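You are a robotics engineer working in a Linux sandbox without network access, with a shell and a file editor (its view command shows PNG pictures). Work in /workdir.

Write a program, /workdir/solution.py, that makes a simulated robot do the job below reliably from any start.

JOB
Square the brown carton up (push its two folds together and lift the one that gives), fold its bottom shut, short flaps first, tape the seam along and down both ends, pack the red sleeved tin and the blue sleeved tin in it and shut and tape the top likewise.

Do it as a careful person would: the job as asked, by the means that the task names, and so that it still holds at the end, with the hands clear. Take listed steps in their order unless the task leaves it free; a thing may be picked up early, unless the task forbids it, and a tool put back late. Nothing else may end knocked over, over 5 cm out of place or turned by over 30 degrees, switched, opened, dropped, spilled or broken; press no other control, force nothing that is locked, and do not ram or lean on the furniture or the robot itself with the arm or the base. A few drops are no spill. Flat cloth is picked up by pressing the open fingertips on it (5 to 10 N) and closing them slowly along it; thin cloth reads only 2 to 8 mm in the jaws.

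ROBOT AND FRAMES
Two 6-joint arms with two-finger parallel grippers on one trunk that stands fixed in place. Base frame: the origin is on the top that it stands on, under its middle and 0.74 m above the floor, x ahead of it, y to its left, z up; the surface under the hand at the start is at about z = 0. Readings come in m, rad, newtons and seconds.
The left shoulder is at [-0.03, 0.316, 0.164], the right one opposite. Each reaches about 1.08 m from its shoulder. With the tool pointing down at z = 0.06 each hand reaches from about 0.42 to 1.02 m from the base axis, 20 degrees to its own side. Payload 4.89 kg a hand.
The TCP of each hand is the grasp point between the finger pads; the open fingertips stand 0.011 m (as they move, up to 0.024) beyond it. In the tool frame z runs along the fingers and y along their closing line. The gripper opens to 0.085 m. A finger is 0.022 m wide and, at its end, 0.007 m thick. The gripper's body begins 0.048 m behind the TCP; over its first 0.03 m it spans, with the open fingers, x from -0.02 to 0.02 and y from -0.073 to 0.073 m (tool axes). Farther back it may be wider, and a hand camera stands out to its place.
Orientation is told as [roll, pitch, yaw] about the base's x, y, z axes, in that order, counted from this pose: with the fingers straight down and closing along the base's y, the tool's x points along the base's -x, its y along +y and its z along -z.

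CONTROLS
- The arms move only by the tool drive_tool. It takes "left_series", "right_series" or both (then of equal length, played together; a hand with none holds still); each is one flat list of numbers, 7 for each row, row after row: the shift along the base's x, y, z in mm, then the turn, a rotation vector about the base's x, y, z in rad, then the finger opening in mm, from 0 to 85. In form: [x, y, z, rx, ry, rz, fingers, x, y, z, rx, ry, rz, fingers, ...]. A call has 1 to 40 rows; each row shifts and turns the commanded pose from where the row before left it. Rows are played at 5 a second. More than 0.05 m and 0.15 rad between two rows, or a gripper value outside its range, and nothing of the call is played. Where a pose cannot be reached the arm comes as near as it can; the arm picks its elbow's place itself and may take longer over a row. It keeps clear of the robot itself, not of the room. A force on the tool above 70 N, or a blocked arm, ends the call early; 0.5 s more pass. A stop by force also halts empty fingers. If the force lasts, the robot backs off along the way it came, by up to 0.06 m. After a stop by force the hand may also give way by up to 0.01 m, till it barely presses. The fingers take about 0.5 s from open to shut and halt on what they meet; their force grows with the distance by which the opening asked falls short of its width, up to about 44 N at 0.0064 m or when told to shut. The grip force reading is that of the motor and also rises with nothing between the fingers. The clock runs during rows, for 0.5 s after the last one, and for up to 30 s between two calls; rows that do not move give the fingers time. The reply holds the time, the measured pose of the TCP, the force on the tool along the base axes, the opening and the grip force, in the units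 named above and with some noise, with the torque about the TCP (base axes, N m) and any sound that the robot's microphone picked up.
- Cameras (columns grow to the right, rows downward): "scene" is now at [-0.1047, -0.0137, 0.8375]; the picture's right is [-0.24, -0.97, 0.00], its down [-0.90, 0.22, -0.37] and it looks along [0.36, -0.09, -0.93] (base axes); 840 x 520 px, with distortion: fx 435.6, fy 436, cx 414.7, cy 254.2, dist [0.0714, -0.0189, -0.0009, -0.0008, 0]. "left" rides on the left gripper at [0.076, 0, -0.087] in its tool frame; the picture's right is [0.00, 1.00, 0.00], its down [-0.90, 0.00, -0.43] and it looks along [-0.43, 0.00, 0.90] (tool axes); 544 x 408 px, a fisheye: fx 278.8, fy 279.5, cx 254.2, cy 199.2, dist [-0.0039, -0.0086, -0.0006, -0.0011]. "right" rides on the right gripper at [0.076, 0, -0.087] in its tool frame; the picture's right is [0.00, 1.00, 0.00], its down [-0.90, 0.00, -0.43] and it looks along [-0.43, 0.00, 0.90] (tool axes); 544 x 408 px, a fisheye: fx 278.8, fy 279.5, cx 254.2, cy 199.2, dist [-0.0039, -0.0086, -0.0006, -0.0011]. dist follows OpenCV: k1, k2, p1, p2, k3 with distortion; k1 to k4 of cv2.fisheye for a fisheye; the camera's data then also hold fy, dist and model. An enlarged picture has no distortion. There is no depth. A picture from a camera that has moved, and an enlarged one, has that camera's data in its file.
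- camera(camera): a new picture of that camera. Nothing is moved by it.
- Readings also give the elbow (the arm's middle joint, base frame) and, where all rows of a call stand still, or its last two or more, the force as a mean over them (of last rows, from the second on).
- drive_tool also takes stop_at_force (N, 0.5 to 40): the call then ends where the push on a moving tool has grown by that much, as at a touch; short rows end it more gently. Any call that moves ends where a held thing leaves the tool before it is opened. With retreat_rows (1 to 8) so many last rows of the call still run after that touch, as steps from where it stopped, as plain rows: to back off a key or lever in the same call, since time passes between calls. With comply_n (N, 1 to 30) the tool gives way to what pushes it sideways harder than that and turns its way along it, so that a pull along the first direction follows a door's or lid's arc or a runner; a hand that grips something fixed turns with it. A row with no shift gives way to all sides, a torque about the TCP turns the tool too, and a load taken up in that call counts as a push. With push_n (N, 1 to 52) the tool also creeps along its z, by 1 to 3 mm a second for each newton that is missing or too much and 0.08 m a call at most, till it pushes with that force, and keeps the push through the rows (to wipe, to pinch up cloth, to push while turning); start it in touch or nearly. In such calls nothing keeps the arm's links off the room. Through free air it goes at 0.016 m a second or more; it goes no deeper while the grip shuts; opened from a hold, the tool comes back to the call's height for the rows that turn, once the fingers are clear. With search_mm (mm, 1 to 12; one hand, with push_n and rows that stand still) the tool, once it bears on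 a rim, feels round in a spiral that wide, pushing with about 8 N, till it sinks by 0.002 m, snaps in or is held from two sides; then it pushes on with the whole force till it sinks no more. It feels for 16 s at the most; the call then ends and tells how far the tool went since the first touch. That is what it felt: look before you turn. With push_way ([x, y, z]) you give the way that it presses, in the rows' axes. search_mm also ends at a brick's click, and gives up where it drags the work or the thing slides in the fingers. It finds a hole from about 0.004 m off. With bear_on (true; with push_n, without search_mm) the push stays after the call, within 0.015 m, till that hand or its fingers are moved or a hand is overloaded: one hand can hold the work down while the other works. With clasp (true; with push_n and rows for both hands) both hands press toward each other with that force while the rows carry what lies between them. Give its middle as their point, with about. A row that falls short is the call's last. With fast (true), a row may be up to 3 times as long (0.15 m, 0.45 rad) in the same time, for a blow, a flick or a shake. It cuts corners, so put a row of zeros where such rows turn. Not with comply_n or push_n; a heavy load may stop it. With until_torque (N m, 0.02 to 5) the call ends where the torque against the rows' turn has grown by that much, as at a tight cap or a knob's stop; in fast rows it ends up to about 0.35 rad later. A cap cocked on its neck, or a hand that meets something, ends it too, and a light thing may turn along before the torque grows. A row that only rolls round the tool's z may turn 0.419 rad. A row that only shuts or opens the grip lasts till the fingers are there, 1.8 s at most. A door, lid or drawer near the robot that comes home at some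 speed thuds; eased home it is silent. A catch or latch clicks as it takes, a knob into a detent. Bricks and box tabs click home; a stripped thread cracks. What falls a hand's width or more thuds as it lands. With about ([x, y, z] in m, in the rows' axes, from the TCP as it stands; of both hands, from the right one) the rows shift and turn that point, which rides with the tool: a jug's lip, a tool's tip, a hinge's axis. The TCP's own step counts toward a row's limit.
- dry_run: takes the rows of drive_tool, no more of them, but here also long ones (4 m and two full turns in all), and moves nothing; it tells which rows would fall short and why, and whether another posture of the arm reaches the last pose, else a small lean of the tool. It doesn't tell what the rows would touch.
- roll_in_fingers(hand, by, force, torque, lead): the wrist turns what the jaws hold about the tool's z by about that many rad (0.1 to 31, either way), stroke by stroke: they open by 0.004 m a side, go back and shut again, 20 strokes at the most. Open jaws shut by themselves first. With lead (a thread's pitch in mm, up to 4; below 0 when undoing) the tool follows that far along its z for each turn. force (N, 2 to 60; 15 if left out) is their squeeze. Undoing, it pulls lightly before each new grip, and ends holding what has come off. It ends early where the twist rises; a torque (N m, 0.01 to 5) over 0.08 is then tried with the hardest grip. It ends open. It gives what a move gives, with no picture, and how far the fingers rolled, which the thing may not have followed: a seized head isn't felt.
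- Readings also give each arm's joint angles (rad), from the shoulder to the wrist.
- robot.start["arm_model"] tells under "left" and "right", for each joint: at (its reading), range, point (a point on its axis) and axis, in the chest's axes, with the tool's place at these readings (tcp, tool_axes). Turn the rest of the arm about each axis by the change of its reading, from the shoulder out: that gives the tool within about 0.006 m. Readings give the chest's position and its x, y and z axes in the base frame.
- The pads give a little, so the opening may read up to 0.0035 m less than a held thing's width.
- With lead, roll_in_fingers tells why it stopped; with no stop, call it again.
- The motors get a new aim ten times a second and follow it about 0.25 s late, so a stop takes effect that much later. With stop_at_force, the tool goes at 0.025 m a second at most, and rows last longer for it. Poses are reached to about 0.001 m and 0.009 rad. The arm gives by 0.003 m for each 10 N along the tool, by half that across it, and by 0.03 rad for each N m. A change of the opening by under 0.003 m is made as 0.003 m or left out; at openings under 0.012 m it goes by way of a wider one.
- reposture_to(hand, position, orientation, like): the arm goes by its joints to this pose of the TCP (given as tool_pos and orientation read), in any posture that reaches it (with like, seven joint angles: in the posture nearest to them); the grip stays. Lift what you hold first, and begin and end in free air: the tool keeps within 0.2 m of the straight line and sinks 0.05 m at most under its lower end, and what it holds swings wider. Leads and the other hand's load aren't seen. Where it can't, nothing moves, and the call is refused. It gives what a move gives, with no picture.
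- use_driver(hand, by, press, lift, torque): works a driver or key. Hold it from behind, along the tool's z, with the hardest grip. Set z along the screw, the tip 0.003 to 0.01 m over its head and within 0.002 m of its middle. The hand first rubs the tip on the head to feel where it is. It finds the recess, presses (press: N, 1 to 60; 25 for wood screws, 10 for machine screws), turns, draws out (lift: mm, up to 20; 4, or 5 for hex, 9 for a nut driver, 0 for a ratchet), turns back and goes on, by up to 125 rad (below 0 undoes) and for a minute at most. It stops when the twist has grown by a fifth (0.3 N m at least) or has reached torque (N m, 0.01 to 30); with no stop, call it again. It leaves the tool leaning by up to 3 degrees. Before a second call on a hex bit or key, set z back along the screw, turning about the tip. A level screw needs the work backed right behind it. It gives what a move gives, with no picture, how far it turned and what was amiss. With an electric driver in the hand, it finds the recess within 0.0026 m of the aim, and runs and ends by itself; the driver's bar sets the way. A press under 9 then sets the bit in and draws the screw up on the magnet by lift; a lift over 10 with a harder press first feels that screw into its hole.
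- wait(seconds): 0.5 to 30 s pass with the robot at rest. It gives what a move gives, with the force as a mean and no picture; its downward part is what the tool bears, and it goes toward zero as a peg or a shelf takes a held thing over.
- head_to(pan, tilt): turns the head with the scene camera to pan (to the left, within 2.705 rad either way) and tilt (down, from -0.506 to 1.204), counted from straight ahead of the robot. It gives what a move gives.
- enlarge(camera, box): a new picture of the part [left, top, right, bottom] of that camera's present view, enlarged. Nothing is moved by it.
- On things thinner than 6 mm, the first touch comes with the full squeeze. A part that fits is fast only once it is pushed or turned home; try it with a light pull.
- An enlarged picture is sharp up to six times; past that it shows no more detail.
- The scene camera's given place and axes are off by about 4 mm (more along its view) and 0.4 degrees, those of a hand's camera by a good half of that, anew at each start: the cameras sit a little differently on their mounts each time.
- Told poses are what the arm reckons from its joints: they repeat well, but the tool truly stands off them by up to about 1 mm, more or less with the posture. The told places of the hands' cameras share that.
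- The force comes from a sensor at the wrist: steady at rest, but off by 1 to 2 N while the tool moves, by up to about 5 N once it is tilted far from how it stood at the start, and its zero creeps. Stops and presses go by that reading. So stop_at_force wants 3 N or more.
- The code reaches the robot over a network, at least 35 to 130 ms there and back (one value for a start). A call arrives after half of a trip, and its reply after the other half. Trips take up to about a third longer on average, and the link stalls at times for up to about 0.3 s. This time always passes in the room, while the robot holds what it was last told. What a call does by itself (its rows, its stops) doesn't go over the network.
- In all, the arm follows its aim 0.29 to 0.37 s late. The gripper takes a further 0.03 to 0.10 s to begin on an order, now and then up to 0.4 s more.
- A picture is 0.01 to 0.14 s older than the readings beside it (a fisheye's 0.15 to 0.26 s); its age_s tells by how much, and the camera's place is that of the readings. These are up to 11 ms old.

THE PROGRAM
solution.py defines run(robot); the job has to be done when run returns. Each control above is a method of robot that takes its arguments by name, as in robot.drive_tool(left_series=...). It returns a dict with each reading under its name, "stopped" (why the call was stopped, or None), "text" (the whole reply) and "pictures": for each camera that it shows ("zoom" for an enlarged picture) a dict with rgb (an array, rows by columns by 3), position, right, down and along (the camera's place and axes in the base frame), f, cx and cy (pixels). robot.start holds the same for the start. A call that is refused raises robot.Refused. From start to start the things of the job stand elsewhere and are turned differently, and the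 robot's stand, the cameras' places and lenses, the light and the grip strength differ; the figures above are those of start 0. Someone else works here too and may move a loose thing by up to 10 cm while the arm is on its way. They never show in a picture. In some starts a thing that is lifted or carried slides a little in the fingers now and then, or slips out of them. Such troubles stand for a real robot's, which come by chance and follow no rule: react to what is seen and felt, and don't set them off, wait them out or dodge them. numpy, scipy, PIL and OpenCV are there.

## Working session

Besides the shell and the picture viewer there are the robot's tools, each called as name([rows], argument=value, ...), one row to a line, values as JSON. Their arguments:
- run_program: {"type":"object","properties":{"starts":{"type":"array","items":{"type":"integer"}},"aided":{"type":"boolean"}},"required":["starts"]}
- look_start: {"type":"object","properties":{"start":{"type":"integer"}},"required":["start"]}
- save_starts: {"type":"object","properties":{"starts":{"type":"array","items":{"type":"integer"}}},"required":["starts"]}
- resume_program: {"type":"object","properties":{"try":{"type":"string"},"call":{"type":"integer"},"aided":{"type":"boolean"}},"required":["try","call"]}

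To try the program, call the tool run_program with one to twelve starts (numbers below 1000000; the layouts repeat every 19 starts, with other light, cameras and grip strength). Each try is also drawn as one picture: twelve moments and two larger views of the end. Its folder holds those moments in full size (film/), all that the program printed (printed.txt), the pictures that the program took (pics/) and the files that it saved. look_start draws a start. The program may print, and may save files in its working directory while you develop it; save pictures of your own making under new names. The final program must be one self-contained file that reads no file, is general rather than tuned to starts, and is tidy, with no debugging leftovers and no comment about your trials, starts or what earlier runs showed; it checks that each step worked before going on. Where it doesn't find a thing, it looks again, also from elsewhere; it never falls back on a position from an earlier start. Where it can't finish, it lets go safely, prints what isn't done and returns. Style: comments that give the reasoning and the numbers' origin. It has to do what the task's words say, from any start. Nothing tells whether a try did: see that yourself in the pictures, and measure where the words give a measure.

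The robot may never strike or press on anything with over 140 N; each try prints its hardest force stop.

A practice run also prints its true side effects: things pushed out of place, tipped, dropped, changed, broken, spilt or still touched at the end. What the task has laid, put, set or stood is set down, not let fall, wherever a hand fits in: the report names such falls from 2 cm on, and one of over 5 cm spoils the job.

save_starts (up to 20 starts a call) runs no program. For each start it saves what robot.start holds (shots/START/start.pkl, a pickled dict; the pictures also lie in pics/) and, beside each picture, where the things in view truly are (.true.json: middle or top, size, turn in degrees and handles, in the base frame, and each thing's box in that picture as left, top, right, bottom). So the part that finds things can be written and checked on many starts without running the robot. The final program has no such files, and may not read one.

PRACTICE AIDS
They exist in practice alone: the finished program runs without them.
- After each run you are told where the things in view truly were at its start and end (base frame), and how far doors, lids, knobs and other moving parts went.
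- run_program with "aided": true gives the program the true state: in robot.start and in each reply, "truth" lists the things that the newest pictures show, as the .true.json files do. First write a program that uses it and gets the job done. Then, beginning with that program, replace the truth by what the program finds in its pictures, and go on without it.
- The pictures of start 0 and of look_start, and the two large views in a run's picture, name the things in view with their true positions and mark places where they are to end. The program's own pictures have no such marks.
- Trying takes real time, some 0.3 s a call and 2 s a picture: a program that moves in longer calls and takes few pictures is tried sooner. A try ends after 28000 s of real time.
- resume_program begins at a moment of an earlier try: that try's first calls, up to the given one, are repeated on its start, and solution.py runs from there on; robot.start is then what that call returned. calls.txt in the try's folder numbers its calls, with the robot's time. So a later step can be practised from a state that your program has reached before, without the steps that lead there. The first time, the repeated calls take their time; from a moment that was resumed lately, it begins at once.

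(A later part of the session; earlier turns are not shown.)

resume_program(try="027_start1", call=131, aided=true)

```text
start 1: the program ran to its end; ended at 504 s after 21 calls; force stops 0; side effects: order carton front bottom is still touched; order tape gun is still touched; picture: runs/031_start1/film.png
truly, at the start (base frame, m): brown carton middle [0.305, 0.1, 0.002], turned -83.0 degrees; red sleeved tin middle [0.218, 0.287, 0.021], turned -137.0 degrees; brown carton inside top [0.261, 0.095, 0.079], turned -83.0 degrees; blue sleeved tin middle [0.439, 0.297, 0.021], turned -126.0 degrees; leaflet middle [0.578, -0.007, 0.133], turned -95.0 degrees; flat strap middle [0.418, 0.75, 0.015], turned -90.0 degrees; flat strap middle [0.466, 0.75, 0.015], turned -90.0 degrees; brown carton left top flap middle [0.386, 0.135, 0.008], turned to 0.0 degrees (shut 90.0, open 0.0); brown carton front top flap middle [0.393, 0.111, 0.002], turned to 0.0 degrees (shut 90.0, open 0.0); brown carton back top flap middle [0.411, -0.038, 0.011], turned to 0.0 degrees (shut 90.0, open 0.0); leaflet middle [0.597, 0.75, 0.133], turned -90.0 degrees; brown carton left wall middle [0.302, 0.125, 0.008], turned to 2.0 degrees (shut 90.0, open 0.0); brown carton back wall middle [0.323, -0.049, 0.011], turned to 178.0 degrees (shut 90.0, open 0.0); tack pin middle [0.324, 0.495, 0.025], turned -90.0 degrees; tack pin middle [0.281, 0.495, 0.025], turned -90.0 degrees; tack pin middle [0.238, 0.495, 0.025], turned -90.0 degrees
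truly, at the end (base frame, m): brown carton middle [0.21, -0.019, 0.126], turned -93.0 degrees; red sleeved tin middle [0.218, 0.287, 0.021], turned -137.0 degrees; brown carton inside top [0.286, -0.024, 0.171], turned -93.0 degrees; blue sleeved tin middle [0.439, 0.297, 0.021], turned -126.0 degrees; brown carton front bottom flap middle [0.248, -0.022, 0.179], turned to 86.9 degrees (shut 90.0, open 0.0); brown carton left bottom flap middle [0.288, 0.037, 0.173], turned to 89.9 degrees (shut 90.0, open 0.0); red tape gun middle [0.291, 0.149, 0.325], turned 85.0 degrees; brown carton right bottom flap middle [0.284, -0.091, 0.173], turned to 90.0 degrees (shut 90.0, open 0.0); brown carton back bottom flap middle [0.333, -0.033, 0.201], turned to 52.2 degrees (shut 90.0, open 0.0); brown carton left wall middle [0.292, 0.075, 0.126], turned to 87.4 degrees (shut 90.0, open 0.0); brown carton right wall middle [0.28, -0.129, 0.127], turned to 87.4 degrees (shut 90.0, open 0.0); brown carton back wall middle [0.363, -0.035, 0.127], turned to 92.6 degrees (shut 90.0, open 0.0); brown carton front top flap middle [0.209, -0.019, 0.038], turned to -0.7 degrees (shut 90.0, open 0.0); brown carton left top flap middle [0.292, 0.075, 0.042], turned to -0.0 degrees (shut 90.0, open 0.0); brown carton right top flap middle [0.28, -0.129, 0.042], turned to -0.0 degrees (shut 90.0, open 0.0); brown carton back top flap middle [0.362, -0.035, 0.038], turned to 1.3 degrees (shut 90.0, open 0.0)
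truly, parts that move: brown carton left top flap turns from 90 (shut) to 0 (open) degrees: 0 at the start, 0 to 0 on the way, -0 at the end; brown carton front top flap turns from 90 (shut) to 0 (open) degrees: 0 at the start, -1 to 0.6 on the way, -0.7 at the end; brown carton back top flap turns from 90 (shut) to 0 (open) degrees: 0 at the start, 0 to 2.4 on the way, 1.3 at the end; brown carton left wall turns from 90 (shut) to 0 (open) degrees: 2 at the start, 2 to 89.6 on the way, 87.4 at the end; brown carton back wall turns from 90 (shut) to 0 (open) degrees: 178 at the start, 90.4 to 178 on the way, 92.6 at the end; brown carton back bottom flap turns from 90 (shut) to 0 (open) degrees: 52.2 at the start, 52.2 to 52.2 on the way, 52.2 at the end; brown carton front bottom flap turns from 90 (shut) to 0 (open) degrees: 51.9 at the start, 51.9 to 87 on the way, 86.9 at the end; brown carton left bottom flap turns from 90 (shut) to 0 (open) degrees: 87.3 at the start, 87.3 to 90 on the way, 89.9 at the end
L t=486 |l p[222,0,202] F[-2.7,-4.0,6.4] M[-0.13,-0.32,0.04] w0.0
 bb=52 bt=2 bw=93 fb=86 ft=-1 lb=90 lt=-0 lw=87 rb=89 rt=-0 rw=87 [[0.21, -0.02, 0.126], -93.0, 90]
L t=488 |l p[221,0,201] F[-2.0,-2.5,3.4] M[-0.03,-0.35,0.18] w0.0 STOP row 4 (left hand): force
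 bb=52 bt=2 bw=93 fb=87 ft=-1 lb=90 lt=-0 lw=87 rb=90 rt=-0 rw=87 [[0.209, -0.019, 0.126], -93.0, 90]
free t=490 |r p[292,116,329] F[0.8,-1.3,-3.2] M[-0.06,-0.08,-0.16] w22.0
-0.115 0.125 t=492 |r p[290,102,329] F[1.1,1.0,-3.9] M[0.36,0.03,-0.18] w22.0
-0.115 0.135 t=494 |r p[291,101,339] F[1.0,1.3,-4.4] M[0.41,-0.03,-0.19] w22.0
-0.112 0.135 t=495 |r p[291,98,339] F[0.7,3.3,-4.4] M[0.71,0.02,-0.17] w22.0 {heard: rip}
-0.112 0.145 t=496 |r p[291,99,348] F[1.4,2.7,-4.3] M[0.63,-0.12,-0.14] w22.0
-0.109 0.145 t=497 |r p[291,96,348] F[1.8,4.6,-3.5] M[0.91,-0.14,-0.14] w22.0 {heard: rip}
-0.109 0.155 t=499 |r p[291,96,358] F[1.7,4.7,-5.2] M[0.93,-0.01,-0.15] w22.0
-0.106 0.155 t=500 |r p[291,94,359] F[2.2,5.6,-4.7] M[1.07,-0.08,-0.15] w22.0
-0.106 0.168 t=502 |r p[291,93,371] F[1.1,4.6,-5.1] M[1.08,-0.08,-0.22] w22.0 {heard: rip}
 bb=52 bt=1 bw=93 fb=87 ft=-1 lb=90 lt=-0 lw=87 rb=90 rt=-0 rw=87 [[0.21, -0.02, 0.126], -93.0, 90]
```

```bash
cd /workdir; python3 dev/mont.py last 1 840 zoom 1:
```

```text
/workdir/runs/031_start1 1
```

View /workdir/v/a.png

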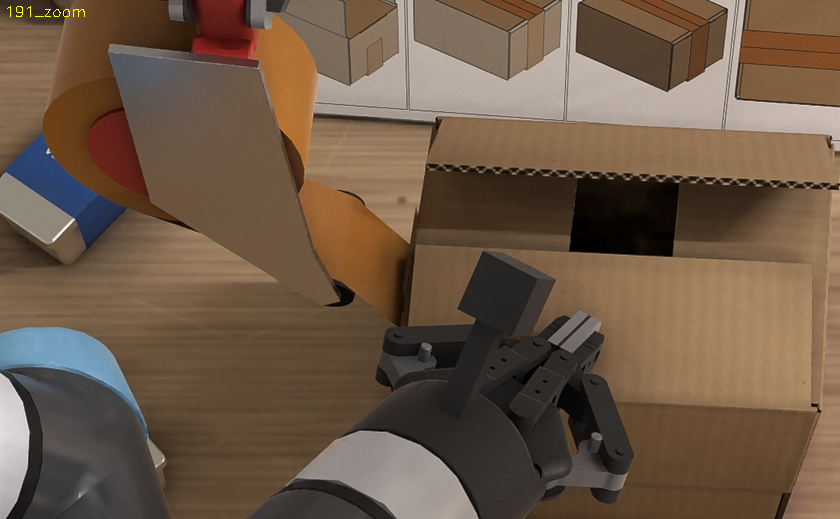

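```bash
cd /workdir
cat > /tmp/s6.py <<'E'
import sys; sys.path.insert(0,'dev'); from kin import *
import itertools
ROOM=[leafbox(0.44,-0.25,0.27),(T([0.82,0,0.5]),np.array([0.1,2,1]))]
def path(c,s,top):
    P=[(c-s*0.1165+Z*z,5) for z in(top-0.055,top-0.03,top)]+[(c+s*a+Z*(top+0.0125),ph) for a,ph in((-0.1,8),(-0.07,10),(-0.02,20),(0.02,25),(0.06,30),(0.1,40))]+[(c+s*0.1165+Z*z,48) for z in(top,top-0.03,top-0.055)]+[(c+s*0.125+Z*(top-0.055),30)]
    return np.array([gunpose(p,s,rad(ph)) for p,ph in P])
def best(h,c,g,beta,cam,top):
    s=np.array([np.cos(rad(g)),np.sin(rad(g)),0])
    o='left' if h=='right' else 'right'; G=path(c,s,top); q,k,P,R=ARM(h,G@grasp(beta,cam,-0.06),0.025,1,ROOM)
    gp=G[:,None,:3,:3]@GUNB[:,:3,None]; gp=gp[...,0]+G[:,None,:3,3]
    kg=min([(sdf(gp,*b)-GUNB[:,3]).min() for b in ROOM]+[(SEG(gp[:,:,None],gp[:,:,None],POST[0],POST[1])-POST[2]-GUNB[:,3,None]).min()])
    k0=min(k.min(),kg)
    if k0<-0.005: return (k0,(-1,))
    P=np.concatenate([P,gp],1); R=np.concatenate([R,GUNB[:,3]]); idx=[0,1,2,3,4]
    C=[(a,dy,ln,cm) for a in(0.02,0.07) for dy in(-45,-25,0,25,45,135,155,180,205,225) for ln in(0,15,30,45,60) for cm in(1,-1)]
    M=np.array([hold(c+s*a+Z*top,g+dy,ln,cm,65) for a,dy,ln,cm in C]); q,k,Q,S=ARM(o,M,0.065,1,ROOM)
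    kk=np.minimum(k+0.015,BETWEEN(Q,S,P[idx].reshape(-1,3),np.tile(R,len(idx)))-0.005); i=kk.argmax()
    return round(float(k0),3),(round(float(kk[i]),3),C[i])
for g in(-75,-90,-105,-120,-135,210,195,180,165):
  for cy in(-0.14,-0.09,-0.045,0.0,0.05):
    res=[]
    for beta,cx in itertools.product((25,40,50),(0.22,0.25,0.28,0.31)):
        a=[best('right',np.array([cx,cy,0]),g,beta,-1,top) for top in(0.179,0.114)]
        res.append((min(min(x[0]+0.01,x[1][0]) for x in a),beta,cx,a))
    r=max(res,key=lambda r:r[0])
    if r[0]>0: print(g,cy,round(r[0],3),r[1],r[2],str(r[3]).replace(', ',','),flush=True)
E
time python3 /tmp/s6.py
```

```text
-75 -0.14 0.013 50 0.22 [(0.05,(0.013,(0.07,135,60,1))),(0.051,(0.013,(0.07,135,60,1)))]
-75 -0.09 0.008 50 0.22 [(0.05,(0.008,(0.07,135,60,1))),(0.05,(0.008,(0.07,135,60,1)))]
-75 -0.045 0.005 40 0.31 [(0.05,(0.005,(0.07,-45,60,1))),(0.008,(0.005,(0.07,-45,60,1)))]
-75 0.0 0.01 50 0.31 [(0.05,(0.011,(0.07,-45,60,1))),(0.029,(0.01,(0.07,-45,60,1)))]
-75 0.05 0.013 50 0.31 [(0.049,(0.013,(0.02,-45,60,1))),(0.029,(0.019,(0.07,-45,60,1)))]
-90 -0.14 0.016 50 0.31 [(0.05,(0.016,(0.07,-45,45,1))),(0.05,(0.02,(0.02,-45,60,1)))]
-90 -0.09 0.02 50 0.31 [(0.049,(0.021,(0.07,-25,60,1))),(0.049,(0.02,(0.07,-45,60,1)))]
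-90 -0.045 0.023 50 0.31 [(0.049,(0.024,(0.07,-25,60,1))),(0.049,(0.023,(0.07,-25,60,1)))]
-90 0.0 0.028 50 0.31 [(0.048,(0.029,(0.07,-25,60,1))),(0.048,(0.028,(0.07,-25,60,1)))]
-90 0.05 0.023 50 0.22 [(0.047,(0.023,(0.02,-45,60,1))),(0.047,(0.023,(0.07,-45,60,1)))]
-105 -0.14 0.023 25 0.31 [(0.041,(0.023,(0.07,225,60,1))),(0.046,(0.023,(0.07,225,60,1)))]
-105 -0.09 0.024 25 0.31 [(0.046,(0.026,(0.07,0,60,1))),(0.042,(0.024,(0.07,225,60,1)))]
-105 -0.045 0.026 40 0.31 [(0.046,(0.026,(0.07,0,60,1))),(0.028,(0.027,(0.07,0,60,1)))]
-105 0.0 0.028 40 0.31 [(0.046,(0.028,(0.07,0,60,1))),(0.046,(0.034,(0.07,0,60,1)))]
-105 0.05 0.036 50 0.31 [(0.046,(0.036,(0.07,-45,45,1))),(0.046,(0.04,(0.07,-45,45,1)))]
-120 0.05 0.018 25 0.31 [(0.037,(0.044,(0.07,-45,45,1))),(0.008,(0.043,(0.07,-45,45,1)))]
195 0.0 0.011 50 0.25 [(0.02,(0.067,(0.07,-45,15,1))),(0.001,(0.067,(0.07,-45,15,1)))]
180 -0.09 0.024 50 0.25 [(0.014,(0.068,(0.07,-45,30,1))),(0.014,(0.066,(0.07,-45,15,1)))]
180 -0.045 0.007 40 0.25 [(-0.003,(0.068,(0.07,-45,30,1))),(-0.003,(0.068,(0.07,-45,15,1)))]
165 -0.14 0.018 40 0.28 [(0.008,(0.069,(0.07,-45,30,1))),(0.008,(0.064,(0.07,-45,30,1)))]
real	0m18.301s
user	0m33.085s
sys	0m2.206s
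```

```bash
cd /workdir; cat > /tmp/s7.py <<'E'
import sys; sys.path.insert(0,'dev'); from kin import *
exec(open('/tmp/s6.py').read().split('for g in(')[0].replace("    return round(float(k0),3),(round(float(kk[i]),3),C[i])","    return [(C[i],round(float(k[i]),3),round(float(kk[i]),3)) for i in np.argsort(-kk)[:6]]").replace("for a in(0.02,0.07) for dy in(-45,-25,0,25,45,135,155,180,205,225) for ln in(0,15,30,45,60)","for a in(0.0,0.04,0.07) for dy in(-55,-45,-35,-25,-10,0,225,235) for ln in(40,50,60,68)"))
print(best('right',np.array([0.281,-0.029,0]),-93,40,-1,0.179))
E
python3 /tmp/s7.py
```

```text
[((0.0, -25, 68, 1), 0.016, 0.017), ((0.0, -55, 60, 1), 0.002, 0.013), ((0.0, -35, 60, 1), 0.009, 0.012), ((0.0, -35, 68, 1), 0.004, 0.012), ((0.04, -35, 50, 1), 0.02, 0.011), ((0.04, -35, 50, -1), -0.006, 0.009)]
```

```bash
cd /workdir; cat > /tmp/body.py <<'E'
def run(robot):
    b=Bot(robot); A=np.array; g=grasp(40,-1,-0.06); b.grip['right']=0
    s=rot(Z,rad(-3))@-Y; c=A([0.281,-0.029,0]); n=np.cross(Z,s); top=0.178
    W=lambda a,z,ph: gunpose(c+s*a+Z*z,s,rad(ph))@g
    b.go(right=W(-0.135,0.24,5)); b.go(gl=65)
    H=lambda z: hold(c+s*0.04+Z*z,-93-35,50,1,65)
    b.take('right',g); b.boxes={'box':(T(c),A([0.08,0.105,0.215]))}; b.move('left',H(0.235))
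    b.go(left=H(0.18),step=0.005,stop_at_force=15); b.rep('hold',['left'])
    b.go(left=H(0.168),step=0.003,stop_at_force=12); b.rep('hold',['left']); b.cam(); b.carton()
    b.go(right=W(-0.13,0.123,5),step=0.02); b.rep('free',['right'])
    b.go(right=W(-0.109,0.123,5),step=0.004); b.rep('wall',['right'])
    b.go(right=W(-0.109,0.17,5),step=0.004); b.rep('up',['right'])
    b.go(right=[W(-0.1-0.009*np.cos(t),0.174+0.014*np.sin(t),5) for t in(0.3,0.6,0.9,1.2,1.57)],step=0.002); b.rep('corner',['right'])
    b.go(right=W(-0.07,0.188,10),step=0.004); b.rep('top',['right']); b.cam(); b.carton()
    b.go(left=H(0.235),step=0.01); b.cam(); b.carton()
    b.boxes={'box':(T(c),A([0.08,0.105,0.18]))}
    b.move('left',T([0.3,0.3,0.25],down(0)))
    b.go(right=W(0.0,0.188,20),step=0.005); b.rep('mid',['right'])
    H=lambda z: hold(c-s*0.08+Z*z,87,40,1,65)
    b.move('left',H(0.21)); b.go(left=H(0.168),step=0.004,stop_at_force=16); b.rep('hold',['left']); b.cam(); b.carton()
    b.go(right=W(0.095,0.188,48),step=0.005); b.rep('end',['right'])
    b.go(right=[W(0.1+0.0125*np.sin(t),0.174+0.014*np.cos(t),48) for t in(0,0.3,0.6,0.9,1.2,1.57)],step=0.002); b.rep('corner')
    b.go(right=W(0.1125,0.15,48),step=0.004); b.rep('down',['right'])
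    b.go(right=W(0.1125,0.123,48),step=0.004); b.rep('down',['right']); b.zoom(c+Z*0.18,0.15); b.carton()
    for ph in(40,32,24):
        b.go(right=W(0.1125,0.123,ph),turn=0.03); b.rep('ph%d'%ph,['right'])
    b.go(right=W(0.15,0.123,24),step=0.005); b.rep('away',['right']);  b.zoom(c+Z*0.18,0.15); b.carton()
E
dev/mk.sh < /tmp/body.py; time BOX="(0.281,-0.029,0.175)" python3 dev/mock.py 1 "[-0.052, -0.567, 2.088, 1.521, 1.571, -0.052]" "[0.422, 0.123, 1.217, 0.576, 0.938, 0.007]" 2>&1 | tail
```

```text
  File "/workdir/solution.py", line 339, in run
    b.take('right',g); b.boxes={'box':(T(c),A([0.08,0.105,0.215]))}; b.move('left',H(0.235))
                                                                     ~~~~~~^^^^^^^^^^^^^^^^^
  File "/workdir/solution.py", line 78, in move
    def move(s,h,M,**k): return move(s,h,M,**k)
                                ~~~~^^^^^^^^^^^
  File "/workdir/solution.py", line 304, in move
    if not ok or ends.min()<-0.01: raise RuntimeError('goal %s %s %s'%(ok,ends,q1))
                                   ^^^^^^^^^^^^^^^^^^^^^^^^^^^^^^^^^^^^^^^^^^^^^^^^
RuntimeError: goal True [ 0.0222 -0.0246] [1.2068 0.4061 1.3998 1.2536 2.2858 2.3253]
real	0m0.505s
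user	0m0.596s
sys	0m0.063s
```

```bash
cd /workdir; python3 - <<'E'
x=open('dev/xlib.py').read()
x=x.replace("    if not ok or ends.min()<-0.01: raise RuntimeError('goal %s %s %s'%(ok,ends,q1))","""    if not ok or ends.min()<-0.01:
        A,B,r,P,R=body(h,np.array([q0,q1]),b.grip[h]/1000,load)
        raise RuntimeError('goal %s %s %s self %s other %s boxes %s'%(ok,ends,q1,SELF(A,B,r),BETWEEN(P,R,Q,S),[(sdf(P,*k)-R).min(-1) for k in boxes]))""")
open('dev/xlib.py','w').write(x)
s=open('/tmp/body.py').read()
s=s.replace("b.go(right=W(-0.135,0.24,5)); b.go(gl=65)","b.go(right=[W(-0.135,0.26,5),W(-0.135,0.123,5)]); b.go(gl=65)")
s=s.replace("b.boxes={'box':(T(c),A([0.08,0.105,0.215]))}","b.boxes={'box':(T(c),A([0.08,0.105,0.18])),'ridge':(T(c),A([0.04,0.1,0.215]))}")
open('/tmp/body.py','w').write(s)
E
cat > /tmp/m.sh <<'E'
cd /workdir; dev/mk.sh < /tmp/body.py; BOX="(0.281,-0.029,0.175)" python3 dev/mock.py 1 "[-0.052, -0.567, 2.088, 1.521, 1.571, -0.052]" "[0.422, 0.123, 1.217, 0.576, 0.938, 0.007]" 2>&1 | tail -8
E
time bash /tmp/m.sh
```

```text
!! line 7 left (-0.015, 'w3-Oupper', 30) [1.21 0.41 1.4  1.25 2.29 2.33]
!! line 8 left (-0.013, 'w3-Oupper', 0) [1.21 0.44 1.49 1.38 2.29 2.33]
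mock done 23 calls; q {'left': [0.293, -0.349, 2.481, 2.33, 0.897, -1.26], 'right': [-0.047, -0.144, 1.826, 0.766, 1.302, -0.325]}
real	0m1.483s
user	0m2.128s
sys	0m0.072s
```

```bash
cd /workdir; cat > /tmp/s7.py <<'E'
import sys; sys.path.insert(0,'dev'); from kin import *
import itertools
exec(open('/tmp/s6.py').read().split('def best')[0])
def best(c,g,beta,top,N=5):
    s=np.array([np.cos(rad(g)),np.sin(rad(g)),0]); n=np.cross(Z,s); box=(T(c,np.column_stack([s,n,Z])),np.array([0.104,0.079,top]))
    G=path(c,s,top); q,k0,P,R=ARM('right',G@grasp(beta,-1,-0.06),0.025,1,ROOM)
    gp=(G[:,None,:3,:3]@GUNB[:,:3,None])[...,0]+G[:,None,:3,3]
    P=np.concatenate([P,gp],1); R=np.concatenate([R,GUNB[:,3]]); idx=[0,1,2,3,4]
    C=[(a,dy,ln,cm) for a in(-0.01,0.02,0.05,0.08) for dy in(-55,-45,-35,-25,-10,0,215,225,235) for ln in(30,40,50,60,68) for cm in(1,-1)]
    M=np.array([hold(c+s*a+Z*top,g+dy,ln,cm,65) for a,dy,ln,cm in C]); kk=9
    for dz in(0,0.02,0.055):
        q,k,Q,S=ARM('left',T(Z*dz)@M,0.065,1,ROOM); kk=np.minimum(kk,np.minimum(k+0.015,(sdf(Q,*box)-S)[:,KI!=9].min(1)+0.008))
        if dz<0.03: kk=np.minimum(kk,BETWEEN(Q,S,P[idx].reshape(-1,3),np.tile(R,len(idx)))-0.005)
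    return round(float(k0.min()),3),[(C[i],round(float(kk[i]),3)) for i in np.argsort(-kk)[:N]]
if __name__=='__main__':
  print(best(np.array([0.281,-0.029,0]),-93,40,0.179))
  for g in(-90,-100,-110):
    for cy in(-0.1,-0.045,0.0):
      for cx in(0.3,0.32):
        print(g,cx,cy,[best(np.array([cx,cy,0]),g,45,t,1) for t in(0.179,0.114)])
E
python3 /tmp/s7.py
```

```text
(0.047, [((0.02, -25, 60, 1), 0.009), ((0.08, -10, 68, 1), 0.009), ((0.02, -25, 60, -1), 0.008), ((-0.01, -55, 60, 1), 0.007), ((-0.01, -55, 68, 1), 0.007)])
-90 0.3 -0.1 [(0.049, [((0.08, -35, 68, 1), 0.017)]), (0.049, [((0.08, -35, 60, 1), 0.022)])]
-90 0.32 -0.1 [(0.049, [((0.08, -25, 60, 1), 0.022)]), (0.049, [((0.08, -35, 60, 1), 0.028)])]
-90 0.3 -0.045 [(0.048, [((0.08, -25, 60, 1), 0.024)]), (0.048, [((0.05, -35, 60, 1), 0.025)])]
-90 0.32 -0.045 [(0.048, [((0.08, -25, 60, 1), 0.028)]), (0.048, [((0.08, -45, 50, 1), 0.029)])]
-90 0.3 0.0 [(0.048, [((0.02, -25, 68, 1), 0.02)]), (0.048, [((0.08, -25, 60, 1), 0.028)])]
-90 0.32 0.0 [(0.048, [((0.08, -25, 68, 1), 0.021)]), (0.048, [((0.08, -35, 50, 1), 0.032)])]
-100 0.3 -0.1 [(0.048, [((0.08, -10, 60, 1), 0.021)]), (0.036, [((0.05, -25, 50, 1), 0.023)])]
-100 0.32 -0.1 [(0.048, [((0.08, -10, 60, 1), 0.026)]), (0.048, [((0.08, -10, 60, 1), 0.031)])]
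-100 0.3 -0.045 [(0.047, [((0.08, -10, 60, 1), 0.031)]), (0.041, [((0.08, -10, 68, 1), 0.028)])]
-100 0.32 -0.045 [(0.047, [((0.08, -10, 60, 1), 0.032)]), (0.047, [((0.08, -10, 60, 1), 0.032)])]
-100 0.3 0.0 [(0.047, [((0.08, 0, 68, 1), 0.024)]), (0.047, [((0.08, -10, 60, 1), 0.032)])]
-100 0.32 0.0 [(0.047, [((0.08, 0, 68, 1), 0.03)]), (0.047, [((0.08, -10, 60, 1), 0.032)])]
-110 0.3 -0.1 [(0.011, [((0.08, 225, 50, -1), 0.029)]), (-0.028, [((0.08, 225, 50, -1), 0.029)])]
-110 0.32 -0.1 [(0.031, [((0.08, 0, 60, 1), 0.032)]), (-0.007, [((0.08, 0, 60, 1), 0.032)])]
-110 0.3 -0.045 [(0.025, [((0.05, -55, 50, 1), 0.032)]), (-0.019, [((0.05, -55, 50, -1), 0.036)])]
-110 0.32 -0.045 [(0.043, [((0.08, 235, 40, 1), 0.037)]), (0.003, [((0.08, 235, 40, 1), 0.037)])]
-110 0.3 0.0 [(0.031, [((0.08, 235, 40, 1), 0.041)]), (-0.005, [((0.08, 235, 40, 1), 0.041)])]
-110 0.32 0.0 [(0.046, [((0.08, 235, 40, 1), 0.041)]), (0.018, [((0.08, 235, 40, 1), 0.041)])]
```

```bash
cd /workdir; python3 - <<'E'
s=open('/tmp/body.py').read()
s=s.replace("b.go(right=[W(-0.135,0.26,5),W(-0.135,0.123,5)]); b.go(gl=65)","b.go(right=T([0.12,-0.3,0.03])@b.cmd['right']); b.go(gl=65)")
s=s.replace("hold(c+s*0.04+Z*z,-93-35,50,1,65)","hold(c+s*0.02+Z*z,-93-25,60,1,65)")
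s=s.replace("    b.go(right=W(-0.13,0.123,5),step=0.02); b.rep('free',['right'])","    b.boxes={'box':(T(c),A([0.08,0.105,0.18]))}; b.move('right',W(-0.135,0.123,5)); b.rep('free',['right'])")
s=s.replace("b.go(left=H(0.235),step=0.01); b.cam()","b.go(left=H(0.198),step=0.01); b.cam()")
open('/tmp/body.py','w').write(s)
E
time bash /tmp/m.sh
```

```text
    b.take('right',g); b.boxes={'box':(T(c),A([0.08,0.105,0.18])),'ridge':(T(c),A([0.04,0.1,0.215]))}; b.move('left',H(0.235))
                                                                                                       ~~~~~~^^^^^^^^^^^^^^^^^
  File "/workdir/solution.py", line 78, in move
    def move(s,h,M,**k): return move(s,h,M,**k)
                                ~~~~^^^^^^^^^^^
  File "/workdir/solution.py", line 306, in move
    raise RuntimeError('goal %s %s %s self %s other %s boxes %s'%(ok,ends,q1,SELF(A,B,r),BETWEEN(P,R,Q,S),[(sdf(P,*k)-R).min(-1) for k in boxes]))
RuntimeError: goal True [ 0.0311 -0.0387] [1.1961 0.518  1.2685 0.9421 2.2893 2.6124] self [0.0549 0.0202] other [ 0.4079 -0.0387] boxes [array([0.2519, 0.2476]), array([0.3241, 0.3907]), array([0.0311, 0.0311]), array([0.1687, 0.0436]), array([0.1977, 0.0256])]
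real	0m0.512s
user	0m0.633s
sys	0m0.066s
```

```bash
cd /workdir; cat > /tmp/s8.py <<'E'
import sys; sys.path.insert(0,'dev'); from kin import *
import itertools
exec(open('/tmp/s6.py').read().split('def best')[0])
def room_(dy): return [leafbox(0.44,dy-0.33,0.25),(T([0.82,0,0.5]),np.array([0.1,2,1])),(T([0.35,dy+0.57,0]),np.array([0.22,0.5,0.052])),leafbox(0.48,dy+0.45,0.23)]
def best(h,c,g,beta,cam,top,dy):
    ROOM=room_(dy); o='left' if h=='right' else 'right'
    s=np.array([np.cos(rad(g)),np.sin(rad(g)),0]); n=np.cross(Z,s); box=(T(c,np.column_stack([s,n,Z])),np.array([0.104,0.079,top]))
    G=path(c,s,top); q,k,P,R=ARM(h,G@grasp(beta,cam,-0.06),0.025,1,ROOM)
    gp=(G[:,None,:3,:3]@GUNB[:,:3,None])[...,0]+G[:,None,:3,3]
    kg=min([(sdf(gp,*b)-GUNB[:,3]).min() for b in ROOM[:2]+ROOM[3:]]+[(SEG(gp[:,:,None],gp[:,:,None],POST[0],POST[1])-POST[2]-GUNB[:,3,None]).min()])
    k0=round(float(min(k.min(),kg)),3)
    if k0<0: return k0,(-1,),(-1,)
    P=np.concatenate([P,gp],1); R=np.concatenate([R,GUNB[:,3]]); out=[k0]
    for As,idx in(((0.03,0.07),[0,1,2,3,4]),((-0.08,),[6,7,8,9,10,11,12])):
        C=[(a,d,ln,cm) for a in As for d in(-50,-35,-15,0,15,35,50,130,145,165,180,195,215,230) for ln in(10,25,40,55) for cm in(1,-1)]
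        M=np.array([hold(c+s*a+Z*top,g+d,ln,cm,65) for a,d,ln,cm in C]); kk=9
        for dz in(0,0.055):
            q,k,Q,S=ARM(o,T(Z*dz)@M,0.065,1,ROOM); kk=np.minimum(kk,np.minimum(k+0.015,(sdf(Q,*box)-S)[:,KI!=9].min(1)+0.03))
            kk=np.minimum(kk,BETWEEN(Q,S,P[idx].reshape(-1,3),np.tile(R,len(idx)))-0.005)
        out.append((round(float(kk.max()),3),C[kk.argmax()]))
    return out
if __name__=='__main__':
  for h,gs in(('left',(30,45,60,70,80)),('right',(180,190))):
   for g in gs:
    for dy,cy in((-0.05,-0.125),(0,-0.075),(0.1,0.0),(0.3,0.03)):
      res=[]
      for beta,cx in itertools.product((25,45),(0.23,0.27,0.31)):
        a=[best(h,np.array([cx,cy,0]),g,beta,1 if h=='left' else -1,top,dy) for top in(0.179,0.114)]
        res.append((min(min(x[0]+0.01,x[1][0],x[2][0]) for x in a),beta,cx,a))
      r=max(res,key=lambda r:r[0])
      if r[0]>0: print(h,g,dy,round(r[0],3),r[1],r[2],str(r[3]).replace(', ',','),flush=True)
E
time python3 /tmp/s8.py
```

```text
left 30 -0.05 0.021 25 0.27 [[0.011,(0.039,(0.07,-15,25,1)),(0.037,(-0.08,165,40,1))],[0.011,(0.042,(0.03,15,40,1)),(0.032,(-0.08,145,55,1))]]
left 30 0 0.021 25 0.27 [[0.011,(0.056,(0.03,-15,40,1)),(0.041,(-0.08,165,55,1))],[0.011,(0.058,(0.07,35,40,1)),(0.037,(-0.08,165,40,1))]]
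left 30 0.1 0.021 25 0.23 [[0.011,(0.065,(0.07,0,40,1)),(0.043,(-0.08,180,55,1))],[0.011,(0.065,(0.07,0,40,1)),(0.043,(-0.08,180,55,1))]]
left 30 0.3 0.021 25 0.23 [[0.011,(0.065,(0.07,0,40,1)),(0.043,(-0.08,180,55,1))],[0.011,(0.065,(0.07,0,40,1)),(0.043,(-0.08,180,55,1))]]
left 45 -0.05 0.018 45 0.27 [[0.011,(0.036,(0.07,-35,25,1)),(0.027,(-0.08,145,40,1))],[0.011,(0.036,(0.07,-35,25,1)),(0.018,(-0.08,130,55,1))]]
left 45 0 0.021 25 0.31 [[0.011,(0.05,(0.03,-35,40,1)),(0.037,(-0.08,195,40,1))],[0.011,(0.05,(0.03,-35,40,1)),(0.027,(-0.08,145,40,1))]]
left 45 0.1 0.021 25 0.27 [[0.011,(0.065,(0.07,-35,40,1)),(0.041,(-0.08,165,55,1))],[0.011,(0.065,(0.07,-35,40,1)),(0.037,(-0.08,165,40,1))]]
left 45 0.3 0.021 25 0.27 [[0.011,(0.065,(0.07,-35,40,1)),(0.043,(-0.08,180,55,1))],[0.011,(0.065,(0.07,-15,40,1)),(0.041,(-0.08,165,55,1))]]
left 60 -0.05 0.021 25 0.31 [[0.011,(0.036,(0.03,-50,40,1)),(0.03,(-0.08,195,40,1))],[0.011,(0.036,(0.07,-50,25,1)),(0.021,(-0.08,230,55,1))]]
left 60 0 0.021 45 0.27 [[0.011,(0.042,(0.03,-35,40,1)),(0.039,(-0.08,180,40,1))],[0.011,(0.048,(0.03,-35,40,1)),(0.027,(-0.08,215,40,1))]]
left 60 0.1 0.021 45 0.27 [[0.011,(0.05,(0.03,-35,40,1)),(0.039,(-0.08,180,40,1))],[0.011,(0.057,(0.07,-50,40,1)),(0.032,(-0.08,145,55,1))]]
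left 60 0.3 0.021 45 0.27 [[0.011,(0.053,(0.07,-50,40,1)),(0.039,(-0.08,180,40,1))],[0.011,(0.065,(0.07,-50,40,1)),(0.039,(-0.08,180,40,1))]]
left 70 -0.05 0.003 25 0.31 [[0.011,(0.003,(0.03,-50,25,1)),(0.037,(-0.08,195,40,1))],[0.007,(0.013,(0.07,-50,25,1)),(0.027,(-0.08,215,40,1))]]
left 70 0 0.011 45 0.31 [[0.011,(0.011,(0.07,-50,25,1)),(0.041,(-0.08,195,55,1))],[0.003,(0.025,(0.07,-50,25,1)),(0.037,(-0.08,195,40,1))]]
left 70 0.1 0.021 45 0.31 [[0.011,(0.038,(0.03,-50,40,1)),(0.041,(-0.08,195,55,1))],[0.011,(0.034,(0.03,-50,40,1)),(0.038,(-0.08,180,40,1))]]
left 70 0.3 0.018 45 0.31 [[0.008,(0.041,(0.03,-50,40,1)),(0.041,(-0.08,195,55,1))],[0.009,(0.041,(0.03,-50,40,1)),(0.039,(-0.08,180,40,1))]]
right 180 0 0.023 45 0.23 [[0.014,(0.026,(0.03,-50,25,1)),(0.026,(-0.08,145,40,1))],[0.013,(0.026,(0.03,-50,25,1)),(0.026,(-0.08,145,40,1))]]
right 190 0.1 0.014 45 0.27 [[0.006,(0.026,(0.03,-50,25,1)),(0.026,(-0.08,145,40,1))],[0.004,(0.026,(0.03,-50,25,1)),(0.026,(-0.08,145,40,1))]]
real	0m14.473s
user	0m26.697s
sys	0m1.746s
```

```bash
cd /workdir
cat > dev/maps.py <<'E'
import sys,json,cv2,numpy as np
ims=[]; S=330
for k in map(int,sys.argv[1:]):
    im=np.full((int(0.95*S),int(1.6*S),3),255,np.uint8)
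    px=lambda p:(int((0.55-p[1])*S),int((0.75-p[0])*S))
    def rect(c,sx,sy,yaw,col,th=-1):
        a=np.radians(yaw);u=np.array([np.cos(a),np.sin(a)]);v=np.array([-u[1],u[0]])
        P=np.array([px(np.array(c[:2])+i*u*sx/2+j*v*sy/2) for i,j in((1,1),(1,-1),(-1,-1),(-1,1))])
        cv2.fillPoly(im,[P],col) if th<0 else cv2.polylines(im,[P],True,col,th)
    for y in np.arange(-1,0.6,0.1): cv2.line(im,px((0.75,y)),px((-0.2,y)),(230,230,230) if abs(y)>0.01 else (150,150,150))
    for x in np.arange(-0.2,0.8,0.1): cv2.line(im,px((x,0.6)),px((x,-1.1)),(230,230,230) if abs(x)>0.01 else (150,150,150))
    for c in('scene','left','right'):
        for t in json.load(open(f'/workdir/shots/{k}/pics/000_{c}.true.json'))['things']:
            n=t['name']
            if n=='brown carton':
                a=np.radians(t['yaw']); rect(np.array(t['centre'][:2])+0.075*np.array([np.cos(a),np.sin(a)]),0.35,0.25,t['yaw'],(90,140,190))
            elif 'carton' not in n and 'size' in t and 'centre' in t:
                col={'red sleeved tin':(0,0,255),'blue sleeved tin':(255,0,0),'red tape gun':(0,140,255),'leaflet':(0,160,0)}.get(n,(120,120,120)); rect(t['centre'],*t['size'][:2],t['yaw'],col,1 if n=='leaflet' else -1)
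    for p,r in(((0.06,0.42),0.075),((0.06,-0.42),0.075),((0,0),0.06)): cv2.circle(im,px(p),int(r*S),(0,0,0),2)
    cv2.putText(im,str(k),(5,im.shape[0]-8),0,0.8,(0,0,0),2); ims.append(cv2.copyMakeBorder(im,1,1,1,1,0))
while len(ims)%3: ims.append(ims[0]*0)
cv2.imwrite('/workdir/v/a.png',np.vstack([np.hstack(ims[i:i+3]) for i in range(0,len(ims),3)]))
E
python3 dev/maps.py 0 1 2 3 4 5 6 7 8 9 10 11 12 13 14 15 16 17 18; python3 -c "
import cv2;im=cv2.imread('v/a.png');print(im.shape);cv2.imwrite('v/a.png',cv2.resize(im,None,fx=0.85,fy=0.85,interpolation=cv2.INTER_AREA))"
```

```text
(2205, 1590, 3)
```

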